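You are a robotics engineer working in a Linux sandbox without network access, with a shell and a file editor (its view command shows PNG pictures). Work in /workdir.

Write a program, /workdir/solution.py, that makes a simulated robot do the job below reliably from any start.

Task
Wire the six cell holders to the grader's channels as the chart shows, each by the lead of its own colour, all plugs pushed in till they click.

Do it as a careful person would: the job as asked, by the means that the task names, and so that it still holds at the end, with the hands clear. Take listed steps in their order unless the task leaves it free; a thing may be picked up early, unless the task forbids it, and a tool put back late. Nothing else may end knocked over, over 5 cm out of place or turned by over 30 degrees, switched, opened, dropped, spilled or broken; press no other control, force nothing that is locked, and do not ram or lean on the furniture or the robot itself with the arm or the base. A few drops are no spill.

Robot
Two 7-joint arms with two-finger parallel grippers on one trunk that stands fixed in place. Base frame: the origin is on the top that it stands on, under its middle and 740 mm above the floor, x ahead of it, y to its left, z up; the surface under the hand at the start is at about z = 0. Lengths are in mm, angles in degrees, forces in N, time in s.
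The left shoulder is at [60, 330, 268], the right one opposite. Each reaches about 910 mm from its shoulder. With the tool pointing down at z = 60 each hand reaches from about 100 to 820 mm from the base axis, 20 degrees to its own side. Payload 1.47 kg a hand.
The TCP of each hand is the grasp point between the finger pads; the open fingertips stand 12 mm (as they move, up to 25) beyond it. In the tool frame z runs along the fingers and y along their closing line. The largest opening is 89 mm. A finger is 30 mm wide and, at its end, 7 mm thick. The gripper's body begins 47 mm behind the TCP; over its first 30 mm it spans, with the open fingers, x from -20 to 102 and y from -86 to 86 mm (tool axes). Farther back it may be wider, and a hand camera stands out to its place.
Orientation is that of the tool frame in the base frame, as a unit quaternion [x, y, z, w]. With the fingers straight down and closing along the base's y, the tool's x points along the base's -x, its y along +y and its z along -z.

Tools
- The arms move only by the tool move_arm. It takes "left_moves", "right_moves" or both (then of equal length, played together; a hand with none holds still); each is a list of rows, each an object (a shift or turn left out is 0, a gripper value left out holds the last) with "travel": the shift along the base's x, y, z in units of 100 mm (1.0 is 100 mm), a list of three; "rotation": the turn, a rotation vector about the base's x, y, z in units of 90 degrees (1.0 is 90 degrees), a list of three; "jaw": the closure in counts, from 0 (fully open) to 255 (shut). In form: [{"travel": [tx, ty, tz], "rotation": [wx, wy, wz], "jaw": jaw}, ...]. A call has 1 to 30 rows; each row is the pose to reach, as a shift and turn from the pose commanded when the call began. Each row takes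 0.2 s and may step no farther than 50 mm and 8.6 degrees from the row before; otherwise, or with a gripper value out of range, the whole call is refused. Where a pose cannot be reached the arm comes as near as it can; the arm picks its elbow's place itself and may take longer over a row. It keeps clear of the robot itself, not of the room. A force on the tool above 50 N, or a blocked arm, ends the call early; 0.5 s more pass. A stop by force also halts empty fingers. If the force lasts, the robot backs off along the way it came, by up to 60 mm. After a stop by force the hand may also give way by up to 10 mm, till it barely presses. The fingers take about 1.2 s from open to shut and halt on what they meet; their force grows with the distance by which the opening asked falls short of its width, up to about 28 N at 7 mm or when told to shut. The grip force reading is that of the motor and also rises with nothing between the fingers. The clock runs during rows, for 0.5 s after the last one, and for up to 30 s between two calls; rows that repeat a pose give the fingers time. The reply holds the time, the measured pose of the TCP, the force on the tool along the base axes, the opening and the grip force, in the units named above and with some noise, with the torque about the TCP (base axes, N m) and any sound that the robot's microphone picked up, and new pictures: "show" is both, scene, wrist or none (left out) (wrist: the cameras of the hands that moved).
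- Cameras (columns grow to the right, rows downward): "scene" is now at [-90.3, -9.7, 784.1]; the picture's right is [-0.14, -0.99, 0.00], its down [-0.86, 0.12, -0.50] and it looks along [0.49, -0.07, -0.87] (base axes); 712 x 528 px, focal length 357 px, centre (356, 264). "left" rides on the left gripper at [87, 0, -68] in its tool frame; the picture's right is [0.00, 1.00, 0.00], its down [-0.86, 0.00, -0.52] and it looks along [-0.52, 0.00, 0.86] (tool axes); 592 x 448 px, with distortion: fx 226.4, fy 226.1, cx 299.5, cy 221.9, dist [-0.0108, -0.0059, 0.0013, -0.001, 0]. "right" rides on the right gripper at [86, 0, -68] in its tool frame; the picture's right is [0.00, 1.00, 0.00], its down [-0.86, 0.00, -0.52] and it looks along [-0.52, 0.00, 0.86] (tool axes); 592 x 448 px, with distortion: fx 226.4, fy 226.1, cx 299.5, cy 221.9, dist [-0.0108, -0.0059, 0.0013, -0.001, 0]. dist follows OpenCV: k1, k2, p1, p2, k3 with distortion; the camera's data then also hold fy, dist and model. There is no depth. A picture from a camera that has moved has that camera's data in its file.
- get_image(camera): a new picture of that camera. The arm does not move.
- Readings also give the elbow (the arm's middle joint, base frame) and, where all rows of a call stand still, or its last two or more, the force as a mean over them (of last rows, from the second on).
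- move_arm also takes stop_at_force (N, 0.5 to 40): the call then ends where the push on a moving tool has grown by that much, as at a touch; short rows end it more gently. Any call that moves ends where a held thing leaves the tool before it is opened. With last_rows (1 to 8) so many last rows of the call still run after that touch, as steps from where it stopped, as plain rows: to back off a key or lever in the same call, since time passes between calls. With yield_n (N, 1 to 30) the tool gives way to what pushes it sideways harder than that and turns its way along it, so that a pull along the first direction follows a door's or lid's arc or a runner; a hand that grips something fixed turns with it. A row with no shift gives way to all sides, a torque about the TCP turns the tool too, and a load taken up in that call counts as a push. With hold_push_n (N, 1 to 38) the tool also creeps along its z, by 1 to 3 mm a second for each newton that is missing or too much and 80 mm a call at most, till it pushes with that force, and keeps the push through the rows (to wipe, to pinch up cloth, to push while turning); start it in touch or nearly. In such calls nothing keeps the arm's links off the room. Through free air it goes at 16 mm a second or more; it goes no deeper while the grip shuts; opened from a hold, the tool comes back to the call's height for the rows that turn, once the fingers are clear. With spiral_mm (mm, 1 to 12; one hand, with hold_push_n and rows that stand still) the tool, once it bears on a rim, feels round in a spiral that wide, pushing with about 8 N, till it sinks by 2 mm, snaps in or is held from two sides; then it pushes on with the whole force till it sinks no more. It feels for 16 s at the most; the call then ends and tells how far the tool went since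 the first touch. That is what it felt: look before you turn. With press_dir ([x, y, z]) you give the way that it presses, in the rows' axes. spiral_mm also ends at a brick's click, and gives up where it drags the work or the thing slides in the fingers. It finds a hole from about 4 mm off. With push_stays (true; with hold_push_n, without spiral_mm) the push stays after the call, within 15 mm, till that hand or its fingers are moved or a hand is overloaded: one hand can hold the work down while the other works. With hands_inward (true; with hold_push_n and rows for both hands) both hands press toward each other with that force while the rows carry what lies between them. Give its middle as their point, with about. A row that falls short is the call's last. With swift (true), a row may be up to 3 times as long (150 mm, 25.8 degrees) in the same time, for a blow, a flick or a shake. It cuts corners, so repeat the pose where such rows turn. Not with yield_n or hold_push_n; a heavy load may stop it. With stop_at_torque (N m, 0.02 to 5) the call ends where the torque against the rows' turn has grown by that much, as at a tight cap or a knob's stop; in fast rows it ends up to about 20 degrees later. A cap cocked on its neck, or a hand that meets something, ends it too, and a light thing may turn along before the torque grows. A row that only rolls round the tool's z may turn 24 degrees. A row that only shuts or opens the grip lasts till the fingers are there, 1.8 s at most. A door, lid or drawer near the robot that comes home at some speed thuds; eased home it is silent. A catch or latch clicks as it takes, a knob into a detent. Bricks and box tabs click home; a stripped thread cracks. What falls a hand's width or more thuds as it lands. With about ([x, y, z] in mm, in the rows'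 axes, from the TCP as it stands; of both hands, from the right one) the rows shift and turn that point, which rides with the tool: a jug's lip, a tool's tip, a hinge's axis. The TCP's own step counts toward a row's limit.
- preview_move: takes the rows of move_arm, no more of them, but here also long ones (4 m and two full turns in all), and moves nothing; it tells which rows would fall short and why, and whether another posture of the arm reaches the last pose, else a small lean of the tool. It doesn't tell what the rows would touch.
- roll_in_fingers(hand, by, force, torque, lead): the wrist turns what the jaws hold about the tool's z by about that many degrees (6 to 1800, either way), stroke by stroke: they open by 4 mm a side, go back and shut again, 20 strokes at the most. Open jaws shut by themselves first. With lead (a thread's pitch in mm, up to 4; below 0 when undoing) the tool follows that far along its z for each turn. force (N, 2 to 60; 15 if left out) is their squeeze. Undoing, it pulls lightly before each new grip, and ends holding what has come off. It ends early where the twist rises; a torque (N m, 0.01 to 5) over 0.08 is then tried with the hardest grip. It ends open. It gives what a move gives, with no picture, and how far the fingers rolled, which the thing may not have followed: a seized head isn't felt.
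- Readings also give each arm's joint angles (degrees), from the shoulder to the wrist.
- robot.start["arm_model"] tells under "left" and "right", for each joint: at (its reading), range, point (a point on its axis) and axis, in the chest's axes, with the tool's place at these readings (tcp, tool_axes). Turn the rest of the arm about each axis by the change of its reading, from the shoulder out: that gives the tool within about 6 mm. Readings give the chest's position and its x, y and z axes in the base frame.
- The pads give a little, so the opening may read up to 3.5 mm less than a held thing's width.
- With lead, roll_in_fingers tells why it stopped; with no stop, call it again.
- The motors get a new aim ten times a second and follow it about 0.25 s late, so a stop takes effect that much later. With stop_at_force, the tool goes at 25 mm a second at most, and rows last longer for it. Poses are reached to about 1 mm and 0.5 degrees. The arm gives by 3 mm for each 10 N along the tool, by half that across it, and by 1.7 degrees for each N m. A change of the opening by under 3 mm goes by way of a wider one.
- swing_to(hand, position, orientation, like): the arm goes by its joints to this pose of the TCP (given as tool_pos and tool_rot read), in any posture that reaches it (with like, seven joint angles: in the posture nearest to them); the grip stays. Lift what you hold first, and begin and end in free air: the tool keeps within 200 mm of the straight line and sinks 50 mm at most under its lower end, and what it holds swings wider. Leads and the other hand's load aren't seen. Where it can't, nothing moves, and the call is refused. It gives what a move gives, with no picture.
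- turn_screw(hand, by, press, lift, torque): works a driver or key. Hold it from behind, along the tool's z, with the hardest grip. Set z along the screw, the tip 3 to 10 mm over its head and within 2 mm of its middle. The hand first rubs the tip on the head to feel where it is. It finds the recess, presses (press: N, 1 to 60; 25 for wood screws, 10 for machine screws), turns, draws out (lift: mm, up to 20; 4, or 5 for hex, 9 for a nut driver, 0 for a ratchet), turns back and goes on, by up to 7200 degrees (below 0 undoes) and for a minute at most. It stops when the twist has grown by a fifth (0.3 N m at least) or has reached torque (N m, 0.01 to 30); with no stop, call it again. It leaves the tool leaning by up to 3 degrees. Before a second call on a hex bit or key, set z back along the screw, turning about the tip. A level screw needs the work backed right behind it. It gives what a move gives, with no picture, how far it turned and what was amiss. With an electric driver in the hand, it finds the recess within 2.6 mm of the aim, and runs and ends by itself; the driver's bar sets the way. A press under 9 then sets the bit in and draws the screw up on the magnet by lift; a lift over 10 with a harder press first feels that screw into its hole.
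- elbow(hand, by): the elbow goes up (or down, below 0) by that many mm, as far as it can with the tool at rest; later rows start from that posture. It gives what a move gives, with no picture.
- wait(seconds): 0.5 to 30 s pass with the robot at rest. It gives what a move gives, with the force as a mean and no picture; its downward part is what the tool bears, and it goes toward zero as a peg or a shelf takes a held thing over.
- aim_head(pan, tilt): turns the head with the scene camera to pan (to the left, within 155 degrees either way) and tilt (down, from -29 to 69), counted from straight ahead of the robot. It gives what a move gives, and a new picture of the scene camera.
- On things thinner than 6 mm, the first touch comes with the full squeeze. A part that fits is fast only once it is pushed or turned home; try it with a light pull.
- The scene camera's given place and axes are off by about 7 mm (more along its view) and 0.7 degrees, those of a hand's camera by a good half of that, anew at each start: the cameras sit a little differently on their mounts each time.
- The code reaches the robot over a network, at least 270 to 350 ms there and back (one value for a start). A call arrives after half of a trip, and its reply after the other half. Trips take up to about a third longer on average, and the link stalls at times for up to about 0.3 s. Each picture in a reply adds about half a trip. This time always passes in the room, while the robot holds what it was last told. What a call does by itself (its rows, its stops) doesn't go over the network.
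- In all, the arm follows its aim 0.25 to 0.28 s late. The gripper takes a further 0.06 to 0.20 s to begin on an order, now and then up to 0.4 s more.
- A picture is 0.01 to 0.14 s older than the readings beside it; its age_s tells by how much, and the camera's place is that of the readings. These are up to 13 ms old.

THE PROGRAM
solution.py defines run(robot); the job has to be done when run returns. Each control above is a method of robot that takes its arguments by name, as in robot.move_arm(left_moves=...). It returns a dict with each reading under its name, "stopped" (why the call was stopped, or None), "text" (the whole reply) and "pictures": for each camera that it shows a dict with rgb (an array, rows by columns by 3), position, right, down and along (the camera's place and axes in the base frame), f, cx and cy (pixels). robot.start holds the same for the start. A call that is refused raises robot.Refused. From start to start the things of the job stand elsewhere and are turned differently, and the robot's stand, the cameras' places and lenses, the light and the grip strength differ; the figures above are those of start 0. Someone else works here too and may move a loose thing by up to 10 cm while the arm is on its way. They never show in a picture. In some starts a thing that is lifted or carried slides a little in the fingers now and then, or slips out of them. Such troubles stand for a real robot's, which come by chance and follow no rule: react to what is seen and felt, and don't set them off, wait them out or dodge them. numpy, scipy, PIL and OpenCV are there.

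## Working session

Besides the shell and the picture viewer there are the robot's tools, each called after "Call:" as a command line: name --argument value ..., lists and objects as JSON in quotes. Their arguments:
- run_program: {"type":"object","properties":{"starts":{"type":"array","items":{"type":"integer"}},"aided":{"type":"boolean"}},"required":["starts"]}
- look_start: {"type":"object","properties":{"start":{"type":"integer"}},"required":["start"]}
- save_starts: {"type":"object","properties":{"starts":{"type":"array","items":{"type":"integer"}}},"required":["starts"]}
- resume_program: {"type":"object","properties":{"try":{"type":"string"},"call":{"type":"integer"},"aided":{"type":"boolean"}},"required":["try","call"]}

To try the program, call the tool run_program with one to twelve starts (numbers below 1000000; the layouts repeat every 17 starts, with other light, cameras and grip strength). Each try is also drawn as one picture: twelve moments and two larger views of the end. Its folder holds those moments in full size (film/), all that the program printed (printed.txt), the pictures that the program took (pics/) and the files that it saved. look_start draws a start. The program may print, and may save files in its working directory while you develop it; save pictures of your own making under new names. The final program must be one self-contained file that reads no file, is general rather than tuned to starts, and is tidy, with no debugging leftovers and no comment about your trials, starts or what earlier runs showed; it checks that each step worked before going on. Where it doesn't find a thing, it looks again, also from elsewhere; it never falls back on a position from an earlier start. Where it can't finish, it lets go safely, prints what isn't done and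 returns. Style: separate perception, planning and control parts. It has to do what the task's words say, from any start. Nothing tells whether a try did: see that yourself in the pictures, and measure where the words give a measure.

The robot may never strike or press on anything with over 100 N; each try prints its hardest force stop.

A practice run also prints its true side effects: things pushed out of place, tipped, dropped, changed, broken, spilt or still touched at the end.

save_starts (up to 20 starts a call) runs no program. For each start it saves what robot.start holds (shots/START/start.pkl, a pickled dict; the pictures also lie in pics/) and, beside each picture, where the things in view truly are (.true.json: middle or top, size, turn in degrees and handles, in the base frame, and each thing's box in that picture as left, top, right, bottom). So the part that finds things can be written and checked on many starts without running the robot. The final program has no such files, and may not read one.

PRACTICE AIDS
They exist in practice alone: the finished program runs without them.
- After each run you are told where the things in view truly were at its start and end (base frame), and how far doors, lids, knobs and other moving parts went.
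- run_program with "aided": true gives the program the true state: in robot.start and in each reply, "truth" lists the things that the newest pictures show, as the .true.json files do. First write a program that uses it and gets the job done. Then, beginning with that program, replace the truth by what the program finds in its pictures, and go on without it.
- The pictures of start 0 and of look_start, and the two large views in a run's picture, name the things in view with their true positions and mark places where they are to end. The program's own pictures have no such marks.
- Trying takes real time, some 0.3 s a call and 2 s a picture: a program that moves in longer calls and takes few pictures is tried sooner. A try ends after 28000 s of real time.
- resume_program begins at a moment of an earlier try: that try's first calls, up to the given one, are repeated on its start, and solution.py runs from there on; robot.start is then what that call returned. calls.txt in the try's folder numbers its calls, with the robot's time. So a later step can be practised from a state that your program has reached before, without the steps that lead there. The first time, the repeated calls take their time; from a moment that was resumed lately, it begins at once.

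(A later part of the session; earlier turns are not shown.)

```bash
cd /workdir && ls -la src dev tmp | head -100 && wc -l src/*.py && cat dev/build.sh dev/exp3.py dev/wrap.py
```

```text
dev:
total 32
drwxr-xr-x 2 agent agent 4096 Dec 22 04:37 .
drwxr-xr-x 9 agent agent 4096 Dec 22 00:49 ..
-rw-r--r-- 1 agent agent 1783 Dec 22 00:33 base.py
-rwxr-xr-x 1 agent agent  211 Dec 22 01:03 build.sh
-rw-r--r-- 1 agent agent 2143 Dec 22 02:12 exp1.py
-rw-r--r-- 1 agent agent 1195 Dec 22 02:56 exp2.py
-rw-r--r-- 1 agent agent  458 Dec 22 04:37 exp3.py
-rw-r--r-- 1 agent agent 1394 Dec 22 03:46 wrap.py

src:
total 96
drwxr-xr-x 2 agent agent  4096 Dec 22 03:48 .
drwxr-xr-x 9 agent agent  4096 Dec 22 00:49 ..
-rw-r--r-- 1 agent agent  5350 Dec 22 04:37 a_model.py
-rw-r--r-- 1 agent agent 13108 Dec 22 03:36 b_perception.py
-rw-r--r-- 1 agent agent 16111 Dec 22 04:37 c_plugs.py
-rw-r--r-- 1 agent agent 17658 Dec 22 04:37 d_planning.py
-rw-r--r-- 1 agent agent  7622 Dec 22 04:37 e_control.py
-rw-r--r-- 1 agent agent 20332 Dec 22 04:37 f_job.py

tmp:
total 10480
drwxr-xr-x 4 agent agent    4096 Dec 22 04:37 .
drwxr-xr-x 9 agent agent    4096 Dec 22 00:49 ..
-rw-r--r-- 1 agent agent  485897 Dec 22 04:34 a.png
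-rw-r--r-- 1 agent agent 1905183 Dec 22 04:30 b.png
-rwxr-xr-x 1 agent agent     277 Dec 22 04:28 brief.sh
-rw-r--r-- 1 agent agent 2132328 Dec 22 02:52 c.png
-rw-r--r-- 1 agent agent     981 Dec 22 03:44 calls.py
-rw-r--r-- 1 agent agent    1773 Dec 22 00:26 cam.py
-rw-r--r-- 1 agent agent    2968 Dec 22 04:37 dry.py
-rw-r--r-- 1 agent agent     543 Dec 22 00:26 grid.py
-rw-r--r-- 1 agent agent    3308 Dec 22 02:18 lib.py
-rw-r--r-- 1 agent agent 2338347 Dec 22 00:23 m0.png
-rw-r--r-- 1 agent agent 2024391 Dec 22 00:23 m1.png
-rw-r--r-- 1 agent agent     516 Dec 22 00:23 mont.py
-rw-r--r-- 1 agent agent    1698 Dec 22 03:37 new1.py
-rw-r--r-- 1 agent agent     801 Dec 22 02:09 show.py
drwxr-xr-x 2 agent agent    4096 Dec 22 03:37 src_v2
drwxr-xr-x 2 agent agent    4096 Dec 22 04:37 src_v3
-rw-r--r-- 1 agent agent    1084 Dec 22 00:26 t1.py
-rw-r--r-- 1 agent agent     791 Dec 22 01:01 t10.py
-rw-r--r-- 1 agent agent     560 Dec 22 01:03 t11.py
-rw-r--r-- 1 agent agent     821 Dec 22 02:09 t12.py
-rw-r--r-- 1 agent agent    1365 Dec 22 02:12 t13.py
-rw-r--r-- 1 agent agent    1163 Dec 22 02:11 t14.py
-rw-r--r-- 1 agent agent     832 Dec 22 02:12 t15.py
-rw-r--r-- 1 agent agent     516 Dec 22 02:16 t16.py
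-rw-r--r-- 1 agent agent    1304 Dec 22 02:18 t17.py
-rw-r--r-- 1 agent agent     737 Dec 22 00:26 t2.py
-rw-r--r-- 1 agent agent     374 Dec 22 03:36 t20.py
-rw-r--r-- 1 agent agent     380 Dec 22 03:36 t21.py
-rw-r--r-- 1 agent agent     560 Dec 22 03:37 t22.py
-rw-r--r-- 1 agent agent    2317 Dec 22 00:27 t3.py
-rw-r--r-- 1 agent agent    2973 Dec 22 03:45 t30.py
-rw-r--r-- 1 agent agent     514 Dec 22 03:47 t31.py
-rw-r--r-- 1 agent agent    1087 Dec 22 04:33 t32.py
-rw-r--r-- 1 agent agent     912 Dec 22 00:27 t4.py
-rw-r--r-- 1 agent agent     990 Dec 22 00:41 t5.py
-rw-r--r-- 1 agent agent     944 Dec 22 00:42 t6.py
-rw-r--r-- 1 agent agent    1053 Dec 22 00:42 t7.py
-rw-r--r-- 1 agent agent    1198 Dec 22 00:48 t8.py
-rw-r--r-- 1 agent agent     637 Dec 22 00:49 t9.py
-rw-r--r-- 1 agent agent     781 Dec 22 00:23 tr.py
-rw-r--r-- 1 agent agent 1681570 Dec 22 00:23 z.png
  162 src/a_model.py
  274 src/b_perception.py
  330 src/c_plugs.py
  380 src/d_planning.py
  182 src/e_control.py
  422 src/f_job.py
 1750 total
#!/bin/sh
# build.sh [extra.py]: development build of solution.py
cd /workdir
cat src/[a-z]_*.py $1 dev/wrap.py > solution.py && python -c "import ast;ast.parse(open('solution.py').read())" && wc -l solution.py

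DEV_ROUNDS = 18
VARIANT = 0
def dev_run(robot):
    global VARIANT
    key = round(float(np.sum(robot.start['left_joint angles']) + np.sum(robot.start['right_joint angles'])), 1)
    VARIANT = _VARIANTS.get(key, 1)
    log('VARIANT', VARIANT, key)
    _plain_run(robot)
_plain_run = run
_VARIANTS = {132.9: 0, 128.5: 1, 140.0: 2, 116.6: 0, 115.9: 1, 130.0: 2, 132.0: 0, 409.0: 1, 109.0: 2, 94.4: 0, 85.0: 1, 113.9: 2, 93.3: 0, 106.0: 1, 130.8: 0, 132.3: 1}


# ---------------- development wrapper ----------------
import pickle as _pickle, time as _time, traceback as _tb
np.set_printoptions(precision=1, suppress=True, linewidth=220)
_CALLS = []
MOST_ROUNDS = globals().get('DEV_ROUNDS', 26)
def log(*a):
    print('[%d]' % len(_CALLS), *[round(x, 2) if isinstance(x, (float, np.floating)) else x for x in a], flush=True)
def _strip(r):
    r = dict(r)
    r['pictures'] = {k: {a: b for a, b in v.items() if a != 'rgb'} for k, v in r.get('pictures', {}).items()}
    return r
class _Tap:
    def __init__(s, robot):
        s.r = robot; s.start = robot.start; s.Refused = robot.Refused
    def __getattr__(s, name):
        def f(**kw):
            r = getattr(s.r, name)(**kw)
            _CALLS.append((name, kw, _strip(r)))
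            if r.get('heard') and 'hold_push_n' not in kw: log('HEARD', r['heard'])
            if r.get('stopped') and 'hold_push_n' not in kw: log('STOPPED', r['stopped'])
            return r
        return f
_run = globals().get('dev_run', run)
def run(robot):
    t = _time.time()
    try:
        _run(_Tap(robot))
    except Exception:
        print(_tb.format_exc())
    finally:
        _pickle.dump((_strip(robot.start), _CALLS), open('log.pkl', 'wb'))
        print('real', round(_time.time() - t), 'cpu', round(_time.process_time()), 'calls', len(_CALLS), 'clock', _CALLS[-1][2].get('clock') if _CALLS else 0)
```

```bash
cd /workdir && cat src/a_model.py src/d_planning.py
```

```text
"""Wire six cell holders to the channels of a cell grader, as its chart shows.

The parts: what is known of the things and the hands, perception, planning, control, the job.
Lengths are in mm, angles in degrees, forces in N; places are in the base frame unless named
otherwise.
"""
from contextlib import suppress
from dataclasses import dataclass, field, replace
from functools import cache, cached_property
from itertools import product

import cv2
import numpy as np
from scipy.optimize import least_squares, linear_sum_assignment
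from scipy.spatial.transform import Rotation

# ======================================================================================
# The things and the hands
# ======================================================================================

UP = np.array([0.0, 0.0, 1.0])

# The colour of each lead as a multiple of the bench top's (red, green, blue).
TINTS = {
    "red": (1.33, 0.52, 0.60),
    "yellow": (1.58, 1.45, 0.57),
    "green": (0.57, 1.12, 0.88),
    "blue": (0.55, 0.87, 1.85),
    "purple": (0.86, 0.58, 1.62),
    "white": (1.60, 1.68, 2.10),
}
COLOURS = tuple(TINTS)

# The rail's frame: origin in the middle of its row of sockets, x into them, y left, z up.
SOCKET_HEIGHT = 36.0
SOCKET_Y = np.array([318, 249, 180, 107.5, 64.5, 21.5, -21.5, -64.5, -107.5, -180, -249, -318])
HOLDERS = (0, 1, 2, 9, 10, 11)
CHANNELS = (3, 4, 5, 6, 7, 8)
RAIL_BOXES = (
    ((0, -138, -36), (105, 138, 45)),  # grader
    ((-1, -348, -36), (102, 348, 21)),  # holders
    ((-3, -382, -36), (110, 382, -30)),  # base plate
    ((110, -200, -36), (260, 200, 320)),  # chart and its stand
)
CHART_FOOT = np.array([155.0, 0.0, 49.0])
CHART_LEAN = 21.0

FULL_OPENING = 89.0
FINGERS_DOWN = np.diag([-1.0, 1.0, -1.0])


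def turn(axis, degrees):
    return Rotation.from_euler(axis, degrees, degrees=True).as_matrix()


def wrapped(degrees):
    return (degrees + 180.0) % 360.0 - 180.0


def direction(heading):
    return turn("z", heading)[:, 0]


def heading_of(way):
    return float(np.degrees(np.arctan2(way[1], way[0])))


def corners(low, high):
    return np.array(list(product(*zip(low, high))), float)


def ring(x, radius, count=12):
    angles = np.linspace(0, 2 * np.pi, count, endpoint=False)
    return np.c_[np.full(count, x), radius * np.cos(angles), radius * np.sin(angles)]


# A plug's frame: origin in the middle of its square body, x toward the pin.
BODY_HALF = np.array([14.0, 6.5, 6.5])
PIN_TIP, BOOT_END = 24.0, -24.0
PLUG_TOP = corners((-13.0, -5.7, 6.5), (13.0, 5.7, 6.5))[::2]
PLUG_BODY = np.concatenate([corners(-half, half) for half in BODY_HALF - 1.2 * (1 - np.eye(3))])
PLUG_BOOT = np.r_[ring(-14.0, 4.5), ring(BOOT_END, 3.0)]
PLUG_ROOM = corners((-15, -8, -7.5), (15, 8, 8))
CABLE_RADIUS, CABLE_LENGTH = 1.8, 510.0
PLUG_TAIL = np.r_[ring(BOOT_END, CABLE_RADIUS), ring(-32.0, CABLE_RADIUS)]


@dataclass(frozen=True)
class Frame:
    origin: np.ndarray
    axes: np.ndarray

    def to_base(self, points):
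        return self.origin + np.asarray(points, float) @ self.axes.T

    def to_local(self, points):
        return (np.asarray(points, float) - self.origin) @ self.axes

    def carrying(self, inner):
        return Frame(self.to_base(inner.origin), self.axes @ inner.axes)

    def holding(self, outer):
        return Frame(self.to_local(outer.origin), self.axes.T @ outer.axes)

    @property
    def heading(self):
        return heading_of(self.axes[:, 0])


def level_frame(origin, heading):
    return Frame(np.asarray(origin, float), turn("z", heading))


@dataclass
class Rail:
    """The grader and the holders on their base plate."""

    frame: Frame
    holder_colours: dict
    offsets: np.ndarray = field(default_factory=lambda: np.zeros((len(SOCKET_Y), 3)))

    def socket(self, index):
        place = np.array([0.0, SOCKET_Y[index], 0.0]) + self.offsets[index]
        return Frame(self.frame.to_base(place), self.frame.axes)

    def seated_plug(self, index):
        return Frame(self.socket(index).to_base([-BODY_HALF[0], 0, 0]), self.frame.axes)

    @property
    def bench_z(self):
        return self.frame.origin[2] - SOCKET_HEIGHT

    def solids(self):
        return [self.frame.to_base(corners(*box)) for box in RAIL_BOXES]


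def fingertip_depth(opening):
    """How far the fingertips stand beyond the TCP; the fingers swing on links."""
    return 24.6 - (opening / 2 - 7.0) ** 2 / 110.0


def hand_parts(opening):
    """The corners of the hand's convex parts in the tool frame."""
    pad, tip = opening / 2, fingertip_depth(opening)
    link = min(pad + 52, 86.0)
    finger = [
        corners((-15, pad, tip - 10), (15, pad + 7, tip)),
        corners((-15, pad, tip - 43), (15, pad + 14, tip - 10)),
        np.r_[corners((-17, pad, tip - 50), (17, pad + 16, tip - 40)),
              corners((-15, 10, -56), (15, 30, -54))],
        np.r_[corners((-9, pad + 5, tip - 52), (9, pad + 15, tip - 42)),
              corners((-9, link - 12, -52 - pad / 2), (9, link, -38 - pad / 2))],
    ]
    return finger + [part * [1, -1, 1] for part in finger] + [
        np.r_[corners((-21, -54, -49), (21, 54, -47)), corners((-38, -54, -150), (38, 54, -110))],
        corners((-58, -17, -123), (-33, 17, -80)),
    ]


CAMERA_HOUSING = corners((73, -17, -102), (112, 17, -62))
ARM_FOOT = ((-68, -68, -280), (68, 68, 60))  # about its shoulder



# ======================================================================================
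# Planning
# ======================================================================================

SIDES = {"left": 1, "right": -1}
CAMERA_IN_TOOL = np.array([87.0, 0.0, -68.0])
WRIST_IN_TOOL = np.array([0.0, 0.0, -240.0])
REACH = 700.0  # of the wrist from the shoulder
NEAREST = 205.0  # of the TCP to the axis of its arm's foot
WRIST_TURN = (16.0, 318.0)  # of the hand from the line of its arm, outward
CRUISE_HEIGHT = 130.0
CARRY_HEIGHT = 100.0
PEEL_HEIGHT = 300.0
HANG_HEIGHT = 610.0  # at which a lead hangs clear from the plug in the fingers
HOVER = 50.0
ROLLS = (0, 7, -7, 12, -12, 16, -16, 19, -19, 22, -22, 25, -25, 28, -28, 32, -32)
WIDE_OPENING, NARROW_OPENING = 28.0, 20.0
GRIP_BEHIND_MIDDLE = 6.5
STAGING_DISTANCE = 100.0
DEEPEST_HOLD = 27.0  # of the plug's axis beyond the TCP


def tool_pose(position, yaw=0.0, pitch=0.0, roll=0.0):
    """With all angles 0 the fingers point down and the camera looks ahead."""
    lean = Rotation.from_euler("ZYX", [yaw, -pitch, roll], degrees=True).as_matrix()
    return Frame(np.asarray(position, float), lean @ FINGERS_DOWN)


def viewpoint(camera, yaw=0.0, pitch=0.0):
    """The tool pose that puts the hand's camera at a place."""
    axes = tool_pose(camera, yaw, pitch).axes
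    return Frame(np.asarray(camera, float) - axes @ CAMERA_IN_TOOL, axes)


def moved(pose, shift):
    return Frame(pose.origin + shift, pose.axes)


def at_height(pose, height):
    return Frame(np.r_[pose.origin[:2], height], pose.axes)


def parking_pose(side):
    return tool_pose([290, 470 * SIDES[side], 320], 60 * SIDES[side])


def ready_pose(side):
    return tool_pose([290, 150 * SIDES[side], 280], 20 * SIDES[side])


def calibration_poses(rail, side):
    """Views of the sockets from several sides; the first allows for a roughly known rail."""
    sign = SIDES[side]
    views = (((-190, 0, 165), 0, 10), ((-135, 40, 110), 0, 0), ((-180, 65, 85), 5, 28),
             ((-110, -75, 150), 55, 0), ((-120, 40, 165), 25, -14), ((-130, 170, 110), 30, 5))
    return [viewpoint(rail.frame.to_base(np.multiply(camera, [1, sign, 1])),
                      rail.frame.heading + sign * yaw, pitch) for camera, yaw, pitch in views]


def overview_pose(rail, side, y):
    y = SIDES[side] * np.clip(SIDES[side] * y, -150, 240)
    return viewpoint([rail.frame.origin[0] - 205, y, 330], pitch=-7)


def inspection_pose(rail, indices):
    """The camera straight above the boots of these sockets' plugs."""
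    camera = rail.frame.to_base([-30, SOCKET_Y[indices].mean(), 145])
    return viewpoint(camera, rail.frame.heading + 180, -12)


def pose_for(plug_frame, hold):
    """The tool pose that brings a plug, held so in the tool frame, to a frame."""
    axes = plug_frame.axes @ hold.axes.T
    return Frame(plug_frame.origin - axes @ hold.origin, axes)


def square_axes(backward):
    """The axes of a plug that lies square in the fingers, in the tool frame."""
    return FINGERS_DOWN @ turn("z", 180 * backward)


def squared(hold):
    return Frame(hold.origin, square_axes(hold.axes[0, 0] > 0))


@cache
def hand_points(opening):
    return np.concatenate([edge_points(part, 7) for part in hand_parts(opening) + [CAMERA_HOUSING]])


@dataclass(frozen=True)
class Arm:
    """Where an arm can hold its hand."""

    side: str
    shoulder: Frame

    def azimuth(self, pose):
        return heading_of(pose.origin - self.shoulder.origin)

    def radius(self, pose):
        return np.linalg.norm((pose.origin - self.shoulder.origin)[:2])

    def angles(self, pose):
        """Yaw, pitch and roll; the yaw is counted the way that this arm's wrist can turn."""
        yaw, tilt, roll = Rotation.from_matrix(pose.axes @ FINGERS_DOWN).as_euler("ZYX", degrees=True)
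        middle = self.azimuth(pose) + 150.0 * SIDES[self.side]
        return np.array([middle + wrapped(yaw - middle), -tilt, roll])

    def stretch(self, pose):
        return np.linalg.norm(pose.to_base(WRIST_IN_TOOL) - self.shoulder.origin)

    def wrist_turn(self, pose):
        return SIDES[self.side] * (self.angles(pose)[0] - self.azimuth(pose))

    def reaches(self, pose, spare=0.0):
        return (self.radius(pose) > NEAREST + spare and self.stretch(pose) < REACH - spare
                and WRIST_TURN[0] < self.wrist_turn(pose) < WRIST_TURN[1])

    def reaching(self, point, yaw):
        """A pose at a point, as near to upright with this yaw as the arm allows; or None."""
        sign, azimuth = SIDES[self.side], heading_of(point - self.shoulder.origin)
        wrist_turn = np.clip(sign * (yaw - azimuth), WRIST_TURN[0] + 20, WRIST_TURN[1] - 20)
        upright = tool_pose(point, azimuth + sign * wrist_turn)
        for tilt in range(0, 46, 5):
            lean = Rotation.from_rotvec(tilt * direction(azimuth - 90), degrees=True)
            pose = Frame(upright.origin, lean.as_matrix() @ upright.axes)
            if self.stretch(pose) < REACH - 40:
                return pose if self.radius(pose) > NEAREST else None
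        return None

    def posture(self, pose):
        """Rough joint angles that hold a pose with the elbow up and a little outward."""
        inward = -SIDES[self.side] * self.azimuth(pose)
        return [inward + 25.0, -30.0, -25.0, 130.0, -10.0, 80.0, self.wrist_turn(pose) - 180.0]


@dataclass
class Grasp:
    arm: Arm
    pose: Frame
    hold: Frame
    opening: float
    cost: float


@dataclass
class Pick:
    """Take a plug to a socket; unless direct, only to where it can be gripped for that."""

    target: Plug
    grasp: Grasp
    socket: int
    direct: bool
    cost: float


@dataclass
class Draw:
    """Take a lead by its cable, draw its end out from where it lies and lay it in the open."""

    target: Spot
    grasp: Grasp
    cost: float


@dataclass
class Sockets:
    """The sockets of one lead."""

    open: list
    filled: list


@dataclass
class Obstacles:
    seated: list
    loose: list


class Planner:
    """Chooses grasps and places that the arms can reach without touching anything else."""

    def __init__(self, rail, arms):
        self.rail, self.arms = rail, arms

    def distance(self, point):
        """How far a point lies in front of the sockets."""
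        return -self.rail.frame.to_local(point)[0]

    def clearance(self, pose, opening, plugs):
        """The least distance from the hand to the fixed things and to plugs at these frames."""
        points = pose.to_base(hand_points(round(opening)))
        boxes = [(self.rail.frame, *box) for box in RAIL_BOXES]
        boxes += [(arm.shoulder, *ARM_FOOT) for arm in self.arms]
        boxes += [(frame, (BOOT_END, -6.5, -6.5), (PIN_TIP - 4, 6.5, 6.5)) for frame in plugs
                  if np.linalg.norm(frame.origin - pose.origin) < 110]
        return min(np.linalg.norm(np.maximum(np.maximum(low - local, local - high), 0), axis=1).min()
                   for frame, low, high in boxes for local in [frame.to_local(points)])

    def has_room(self, grasp, obstacles):
        apart = min(arm.radius(grasp.pose) for arm in self.arms)
        return grasp.arm.reaches(grasp.pose) and apart > 0.7 * NEAREST and all(
            self.clearance(moved(grasp.pose, rise * UP), grasp.opening,
                           obstacles.seated + obstacles.loose) > 1.5 for rise in (0, 15, 30))

    # ---- plugs ----

    def grasp_at(self, arm, frame, backward, roll, opening, tip_gap):
        """The fingers astride the plug's body, their tips so far above the bench."""
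        rolled = frame.axes @ turn("x", roll)
        raised = BODY_HALF[2] * (np.cos(np.radians(roll)) + abs(np.sin(np.radians(roll))) - 1)
        frame = Frame(frame.origin + 0.8 * raised * UP, rolled)
        pose = Frame(frame.to_base([-GRIP_BEHIND_MIDDLE, 0, 0]), rolled @ square_axes(backward).T)
        lowest = pose.to_base(hand_points(round(opening)))[:, 2].min()
        pose = moved(pose, rolled[:, 2] * (self.rail.bench_z + tip_gap - lowest) / rolled[2, 2])
        return Grasp(arm, pose, pose.holding(frame), opening, 3 * abs(roll) + 5 * backward)

    def plug_grasp(self, arm, frame, backward, obstacles, beside):
        """The most upright grasp that has room, or None. The tips keep above a cable beside."""
        ways = [(0, WIDE_OPENING)] * (not beside) + [(roll, NARROW_OPENING) for roll in ROLLS]
        for roll, opening in ways:
            tip_gap = 0.0 if abs(roll) > 10 else 4.4 if beside else 1.8
            grasp = self.grasp_at(arm, frame, backward, roll, opening, tip_gap)
            if not (roll or arm.reaches(grasp.pose)):
                return None
            if self.has_room(grasp, obstacles):
                return grasp
        return None

    def awkwardness(self, arm, pose):
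        """A cost for being stretched out or near the foot of either arm."""
        apart = min(arm.radius(pose) for arm in self.arms)
        return 0.3 * max(arm.stretch(pose) - 600, 0) + 0.6 * max(NEAREST + 40 - apart, 0)

    def picks(self, plug, sockets, obstacles, beside=False, arms=None):
        """The ways to bring a plug to one of these sockets; both arms reach the channels."""
        for arm, backward in product(arms or self.arms, (False, True)):
            grasp = self.plug_grasp(arm, plug.frame, backward, obstacles, beside)
            for socket in sockets if grasp else ():
                pose = pose_for(self.rail.seated_plug(socket), grasp.hold)
                swing = abs(arm.angles(pose)[0] - arm.angles(grasp.pose)[0])
                direct = arm.reaches(pose)
                cost = (grasp.cost + 15 * beside + 100 * (not direct) + 30 * (socket in HOLDERS)
                        + self.awkwardness(arm, pose) + self.awkwardness(arm, grasp.pose))
                if swing < 200 or len(sockets) > 1:
                    yield Pick(plug, grasp, socket, direct, cost)

    def goes_straight(self, frame, sockets, obstacles):
        """Whether a plug at this frame could be gripped well for one of these sockets."""
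        return any(pick.direct and pick.grasp.opening == WIDE_OPENING
                   for pick in self.picks(Plug("", frame, 1, 1, 1), sockets, obstacles))

    def staging_frame(self, socket):
        return moved(self.rail.socket(socket), -STAGING_DISTANCE * self.rail.frame.axes[:, 0])

    def staging_pose(self, socket, hold):
        return at_height(pose_for(self.staging_frame(socket), squared(hold)), CARRY_HEIGHT)

    def insertion_pose(self, socket, hold, obstacles):
        """The tool's pose with the plug home, or None if the plug sits too badly for that.

        A slightly tipped plug straightens itself in the socket; only the rest is made up for.
        """
        level = squared(hold).axes
        tip = Rotation.from_matrix(level.T @ hold.axes).as_rotvec(degrees=True)[1]
        axes = level @ turn("y", tip - np.clip(tip, -6, 4))
        straightened = Frame(hold.to_base([PIN_TIP, 0, 0]) - PIN_TIP * axes[:, 0], axes)
        pose = pose_for(self.rail.seated_plug(socket), straightened)
        fits = abs(tip) < 25 and hold.origin[2] < DEEPEST_HOLD
        return pose if fits and self.clearance(pose, 13, obstacles.seated) > 0.5 else None

    def pressing_grasp(self, socket):
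        """A grasp of the plug that sits in a socket."""
        grasps = []
        for arm, backward in product(self.arms, (False, True)):
            axes = square_axes(backward)
            hold = Frame(axes @ [GRIP_BEHIND_MIDDLE + 1, 0, -20], axes)
            pose = pose_for(self.rail.seated_plug(socket), hold)
            cost = arm.stretch(pose) + 10 * backward + 1000 * (not arm.reaches(pose))
            grasps.append(Grasp(arm, pose, hold, WIDE_OPENING, cost))
        return min(grasps, key=lambda grasp: grasp.cost)

    # ---- cables ----

    def cable_grasp(self, arm, frame, along, backward):
        """The fingers astride a cable; the hold tells where its plug lies once it is laid out."""
        pose = Frame(np.r_[frame.origin[:2], self.rail.bench_z + fingertip_depth(14)],
                     frame.axes @ square_axes(backward).T)
        plug = Frame(frame.to_base([0.9 * along, 0, BODY_HALF[2] - CABLE_RADIUS]), frame.axes)
        return Grasp(arm, pose, pose.holding(plug), WIDE_OPENING,
                     5 * backward + self.awkwardness(arm, pose))

    def draw(self, spots, along, obstacles):
        """The best way to take a cable at one of the spots, about so far from its plug."""
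        draws = [Draw(spot, grasp, grasp.cost + 500 * spot.clutter + 0.6 * abs(spot.along - along))
                 for spot, arm, backward in product(spots, self.arms, (False, True))
                 for grasp in [self.cable_grasp(arm, spot.frame, spot.along, backward)]]
        return next((draw for draw in sorted(draws, key=lambda draw: draw.cost)
                     if self.has_room(draw.grasp, obstacles)), None)

    def resting_pose(self, arm, hold, near, sockets, obstacles, crowding):
        """The tool pose that lays a held plug on a free place of the bench, not far from where
        it is now, from where it can go straight to one of its sockets; None if there is none."""
        frames = [self.rail.frame.carrying(level_frame([-distance, y, BODY_HALF[2] - SOCKET_HEIGHT], heading))
                  for distance, y, heading in product(range(90, 311, 20), range(-480, 481, 20),
                                                      range(0, 360, 45))]
        origins = np.array([frame.origin for frame in frames])
        hands = np.array([pose_for(frame, hold).origin for frame in frames])
        costs = np.linalg.norm((hands - near.origin)[:, :2], axis=1) + 6000 * crowding(frames)
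        for index in sockets.filled:
            span = np.linalg.norm(origins - self.rail.socket(index).origin, axis=1)
            costs += 4 * np.maximum(span - 0.8 * CABLE_LENGTH, 0)
        for index in np.argsort(costs)[:500]:
            pose = pose_for(frames[index], hold)
            if (arm.reaches(pose, spare=20) and self.awkwardness(arm, pose) < 25
                    and abs(arm.angles(pose)[0] - arm.angles(near)[0]) < 150
                    and self.clearance(pose, WIDE_OPENING, obstacles.seated + obstacles.loose) > 8
                    and self.goes_straight(frames[index], sockets.open, obstacles)):
                return pose
        return None

    # ---- whole leads ----

    def hanging_pose(self, arm, pose):
        """Where a plug that was gripped at this pose is held for its lead to hang clear."""
        x, y, _ = pose.origin
        return arm.reaching(np.array([max(x, 290), y, HANG_HEIGHT]), arm.angles(pose)[0])

    def laying_way(self, arm, hold, socket, last_socket, obstacles, crowding):
        """The way on which a hanging lead is laid out toward a socket, so that its lower plug
        comes to lie in the open; None if there is none."""
        staging = self.staging_pose(socket, hold)
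        yaw = arm.angles(staging)[0]
        start = self.rail.socket(socket).to_base([-80, 0, BODY_HALF[2] - SOCKET_HEIGHT])
        ways = np.array(list(product(range(260, 441, 20), range(90, 271, 3))))
        frames = [level_frame(start + span * direction(heading), heading)
                  for span, heading in ways + [0, self.rail.frame.heading]]
        outward = np.sign(SOCKET_Y[last_socket] - SOCKET_Y[socket])
        costs = (6000 * crowding(frames) + 0.8 * (440 - ways[:, 0])
                 + 0.4 * np.abs(180 - 85 * outward - ways[:, 1]))
        for index in np.argsort(costs):
            frame = frames[index]
            poses = [self.dangling(arm, hold, frame.to_base([ahead, 0, height]), yaw)
                     for ahead, height in ((40, HANG_HEIGHT), (40, HANG_HEIGHT - 90),
                                           (-90, HANG_HEIGHT - 190))]
            if (all(poses) and frame.origin[0] > 150
                    and self.goes_straight(frame, [last_socket], obstacles)):
                log("landing", frame.origin, frame.heading, ways[index], costs[index])
                return poses + [staging]
        return None

    def dangling(self, arm, hold, point, yaw):
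        """The tool pose at which the cable of a held plug hangs down from a point."""
        pose = arm.reaching(point, yaw)
        return pose and arm.reaching(2 * point - at_height(
            pose.carrying(Frame(hold.to_base([-50, 0, 0]), hold.axes)), point[2]).origin, yaw)

    def folding_way(self, arm, hold, pose, first_socket, socket):
        """The way on which a lead's second plug goes before its socket: up, so that the cable
        comes off the bench, and along the rail past the socket, so that the slack stays there."""
        staging = self.staging_pose(socket, hold)
        yaw = arm.angles(staging)[0]
        anchor = self.rail.socket(first_socket)
        outward = np.sign(SOCKET_Y[socket] - SOCKET_Y[first_socket])
        if VARIANT == 0:
            return [staging]
        peak = arm.reaching(np.r_[(0.6 * pose.origin + 0.4 * anchor.origin)[:2], PEEL_HEIGHT],
                            (arm.angles(pose)[0] + yaw) / 2)
        turns = (arm.reaching(anchor.to_base([-30, outward * span, CARRY_HEIGHT - 20]), yaw)
                 for span in range(440, 240, -20))
        farthest = next(filter(None, turns), None)
        if VARIANT == 2:
            middle = (anchor.origin + self.rail.socket(socket).origin) / 2 - [20, 0, 0]
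            return list(filter(None, [peak, arm.reaching(middle + 400 * UP, yaw), arm.reaching(middle + 100 * UP, yaw), staging]))
        if farthest and np.linalg.norm(farthest.origin - pose.origin) < 150:
            peak = None
        return list(filter(None, [peak, farthest, staging]))
```

```bash
cd /workdir && cat src/e_control.py
```

```text
# ======================================================================================
# Control
# ======================================================================================

SAFE_PULL = 3.5  # well under what draws a plug from its socket


class Setback(Exception):
    """A step did not work; the job goes on from a new look at the bench."""


class Snag(Setback):
    """A cable holds back what the hand carries."""


class GiveUp(Exception):
    """The job cannot go on."""


class Rig:
    """The robot, its newest readings and the sounds that have not been dealt with yet."""

    def __init__(self, robot):
        self.robot = robot
        self.readings = dict(robot.start)
        self.sounds = []

    def call(self, control, **arguments):
        reply = getattr(self.robot, control)(**arguments)
        self.readings.update(reply)
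        if reply.get("heard"):
            self.sounds.append(str(reply["heard"]))
        return reply

    def heard(self, sound):
        """Whether this sound has come since it was last asked for."""
        others = [text.replace(sound, "") for text in self.sounds]
        came, self.sounds = others != self.sounds, [text for text in others if text]
        return came

    def arm(self, side):
        start = self.robot.start
        chest = Frame(np.array(start["chest position"]), np.array(start["chest axes"]).T)
        return Arm(side, chest.carrying(level_frame(start["arm_model"][side]["point"][0], 0)))


class Hand:
    """One arm with its gripper and camera. Moves are reckoned from the measured pose."""

    def __init__(self, rig, side):
        self.rig, self.side = rig, side
        self.arm = rig.arm(side)
        self.mount = np.zeros(6)

    def reading(self, name):
        return self.rig.readings[f"{self.side}_{name}"]

    @property
    def pose(self):
        return Frame(np.array(self.reading("tool_pos"), float),
                     Rotation.from_quat(self.reading("tool_rot")).as_matrix())

    @property
    def opening(self):
        return float(self.reading("width"))

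    def solids(self):
        return [self.pose.to_base(part) for part in hand_parts(self.opening)]

    def send(self, rows, **options):
        return self.rig.call("move_arm", **{f"{self.side}_moves": rows}, **options)

    def row(self, start, pose, opening):
        twist = Rotation.from_matrix(pose.axes @ start.axes.T).as_rotvec(degrees=True)
        row = {"travel": ((pose.origin - start.origin) / 100).tolist(),
               "rotation": (twist / 90).tolist()}
        if opening is not None:
            row["jaw"] = jaw_counts(opening)
        return row

    def steps(self, poses, stride):
        """Poses along straight lines through the given ones, each within a row of the last."""
        states = [np.r_[pose.origin, self.arm.angles(pose)] for pose in (self.pose, *poses)]
        for start, end in zip(states, states[1:]):
            change = end - start
            count = int(max(np.linalg.norm(change[:3]) / stride, np.abs(change[3:]).sum() / 7.0)) + 1
            for state in np.linspace(start, end, count + 1)[1:]:
                yield tool_pose(state[:3], *state[3:])

    def miss(self, pose):
        """The distance to a pose, counting a degree as three millimetres."""
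        twist = Rotation.from_matrix(pose.axes @ self.pose.axes.T).magnitude()
        return max(np.linalg.norm(pose.origin - self.pose.origin), 3 * np.degrees(twist))

    def move(self, *poses, opening=None, stride=45.0, show="none", **options):
        """Go through the poses, till something stops the arm; returns the last reply."""
        steps = list(self.steps(poses, stride)) + [poses[-1]] * (show != "none")
        for batch in np.array_split(np.arange(len(steps)), len(steps) // 24 + 1):
            start = self.pose
            reply = self.send([self.row(start, steps[i], opening) for i in batch],
                              show=show if batch[-1] == len(steps) - 1 else "none", **options)
            if reply["stopped"] or self.miss(steps[batch[-1]]) > 4.5:
                break
        return reply

    def settle(self, pose, tolerance):
        """Correct what the last move left over; tells whether the pose was reached."""
        for _ in range(2):
            if np.linalg.norm(pose.origin - self.pose.origin) < tolerance:
                break
            self.move(pose, stride=15.0)
        return self.miss(pose) < 3.5

    def way_to(self, pose, height):
        """The corners of a way to a pose that keeps at least at this height on its way across."""
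        rise = [at_height(self.pose, height)] if self.pose.origin[2] < height - 5 else []
        over = [at_height(pose, height)] if pose.origin[2] < height - 5 else []
        return [*rise, *over, pose]

    def rise(self, height):
        """Go up; where the robot itself is in the way, slant toward the open middle."""
        middle = np.array([330.0, 100.0 * SIDES[self.side], 0.0])
        for slant in (0.0, 0.2, 0.4):
            if self.pose.origin[2] < height - 20:
                self.move(at_height(moved(self.pose, slant * (middle - self.pose.origin)), height),
                          stride=30)

    def travel(self, pose, height=CRUISE_HEIGHT, **options):
        """Go to a pose with empty fingers, which change their opening only once they are up."""
        for attempt in range(2):
            self.rise(height)
            if attempt:
                self.move(ready_pose(self.side))
                self.straighten(tolerance=15)
            reply = self.move(*self.way_to(pose, height), **options)
            if self.miss(pose) < 8:
                return reply
        raise Setback(f"the {self.side} arm cannot get there")

    def straighten(self, tolerance=55):
        """High above the bench, bring the arm back to its usual posture if it has left that."""
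        like = self.arm.posture(self.pose)
        if self.pose.origin[2] > 230 and np.abs(np.subtract(self.reading("joint angles"), like)).max() > tolerance:
            log("straighten", np.array(self.reading("joint angles")), np.array(like))
            with suppress(self.rig.robot.Refused):
                self.rig.call("swing_to", hand=self.side, position=self.reading("tool_pos"),
                              orientation=self.reading("tool_rot"), like=like)
            log("straightened", np.array(self.reading("joint angles")))

    def carry(self, pose):
        """Move slowly and stop where a cable pulls; tells whether the pose was reached."""
        for _ in range(4):
            reply = self.move(pose, stride=25, stop_at_force=SAFE_PULL)
            if (reply["stopped"] or np.linalg.norm(self.reading("force")) > 2.5) and self.pull() > 2:
                return False
            if self.miss(pose) < 5:
                return True
        return False

    def pull(self):
        self.send([{}] * 4)
        log("pull", self.reading("mean force"))
        return np.linalg.norm(self.reading("mean force"))

    def picture_from(self, pose, **options):
        return self.travel(pose, show="wrist", **options)["pictures"].get(self.side) or self.picture()

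    def picture(self):
        return self.send([{}], show="wrist")["pictures"][self.side]

    def set_fingers(self, opening):
        self.send([{"jaw": jaw_counts(opening)}])

    def push(self, way, force, spiral):
        """Press along a way with a force, feeling for a hole in a spiral that wide."""
        self.send([{}] * 15, hold_push_n=force, press_dir=way.tolist(), spiral_mm=spiral)


def jaw_counts(opening):
    return int(round(255 * (1 - opening / FULL_OPENING)))
```

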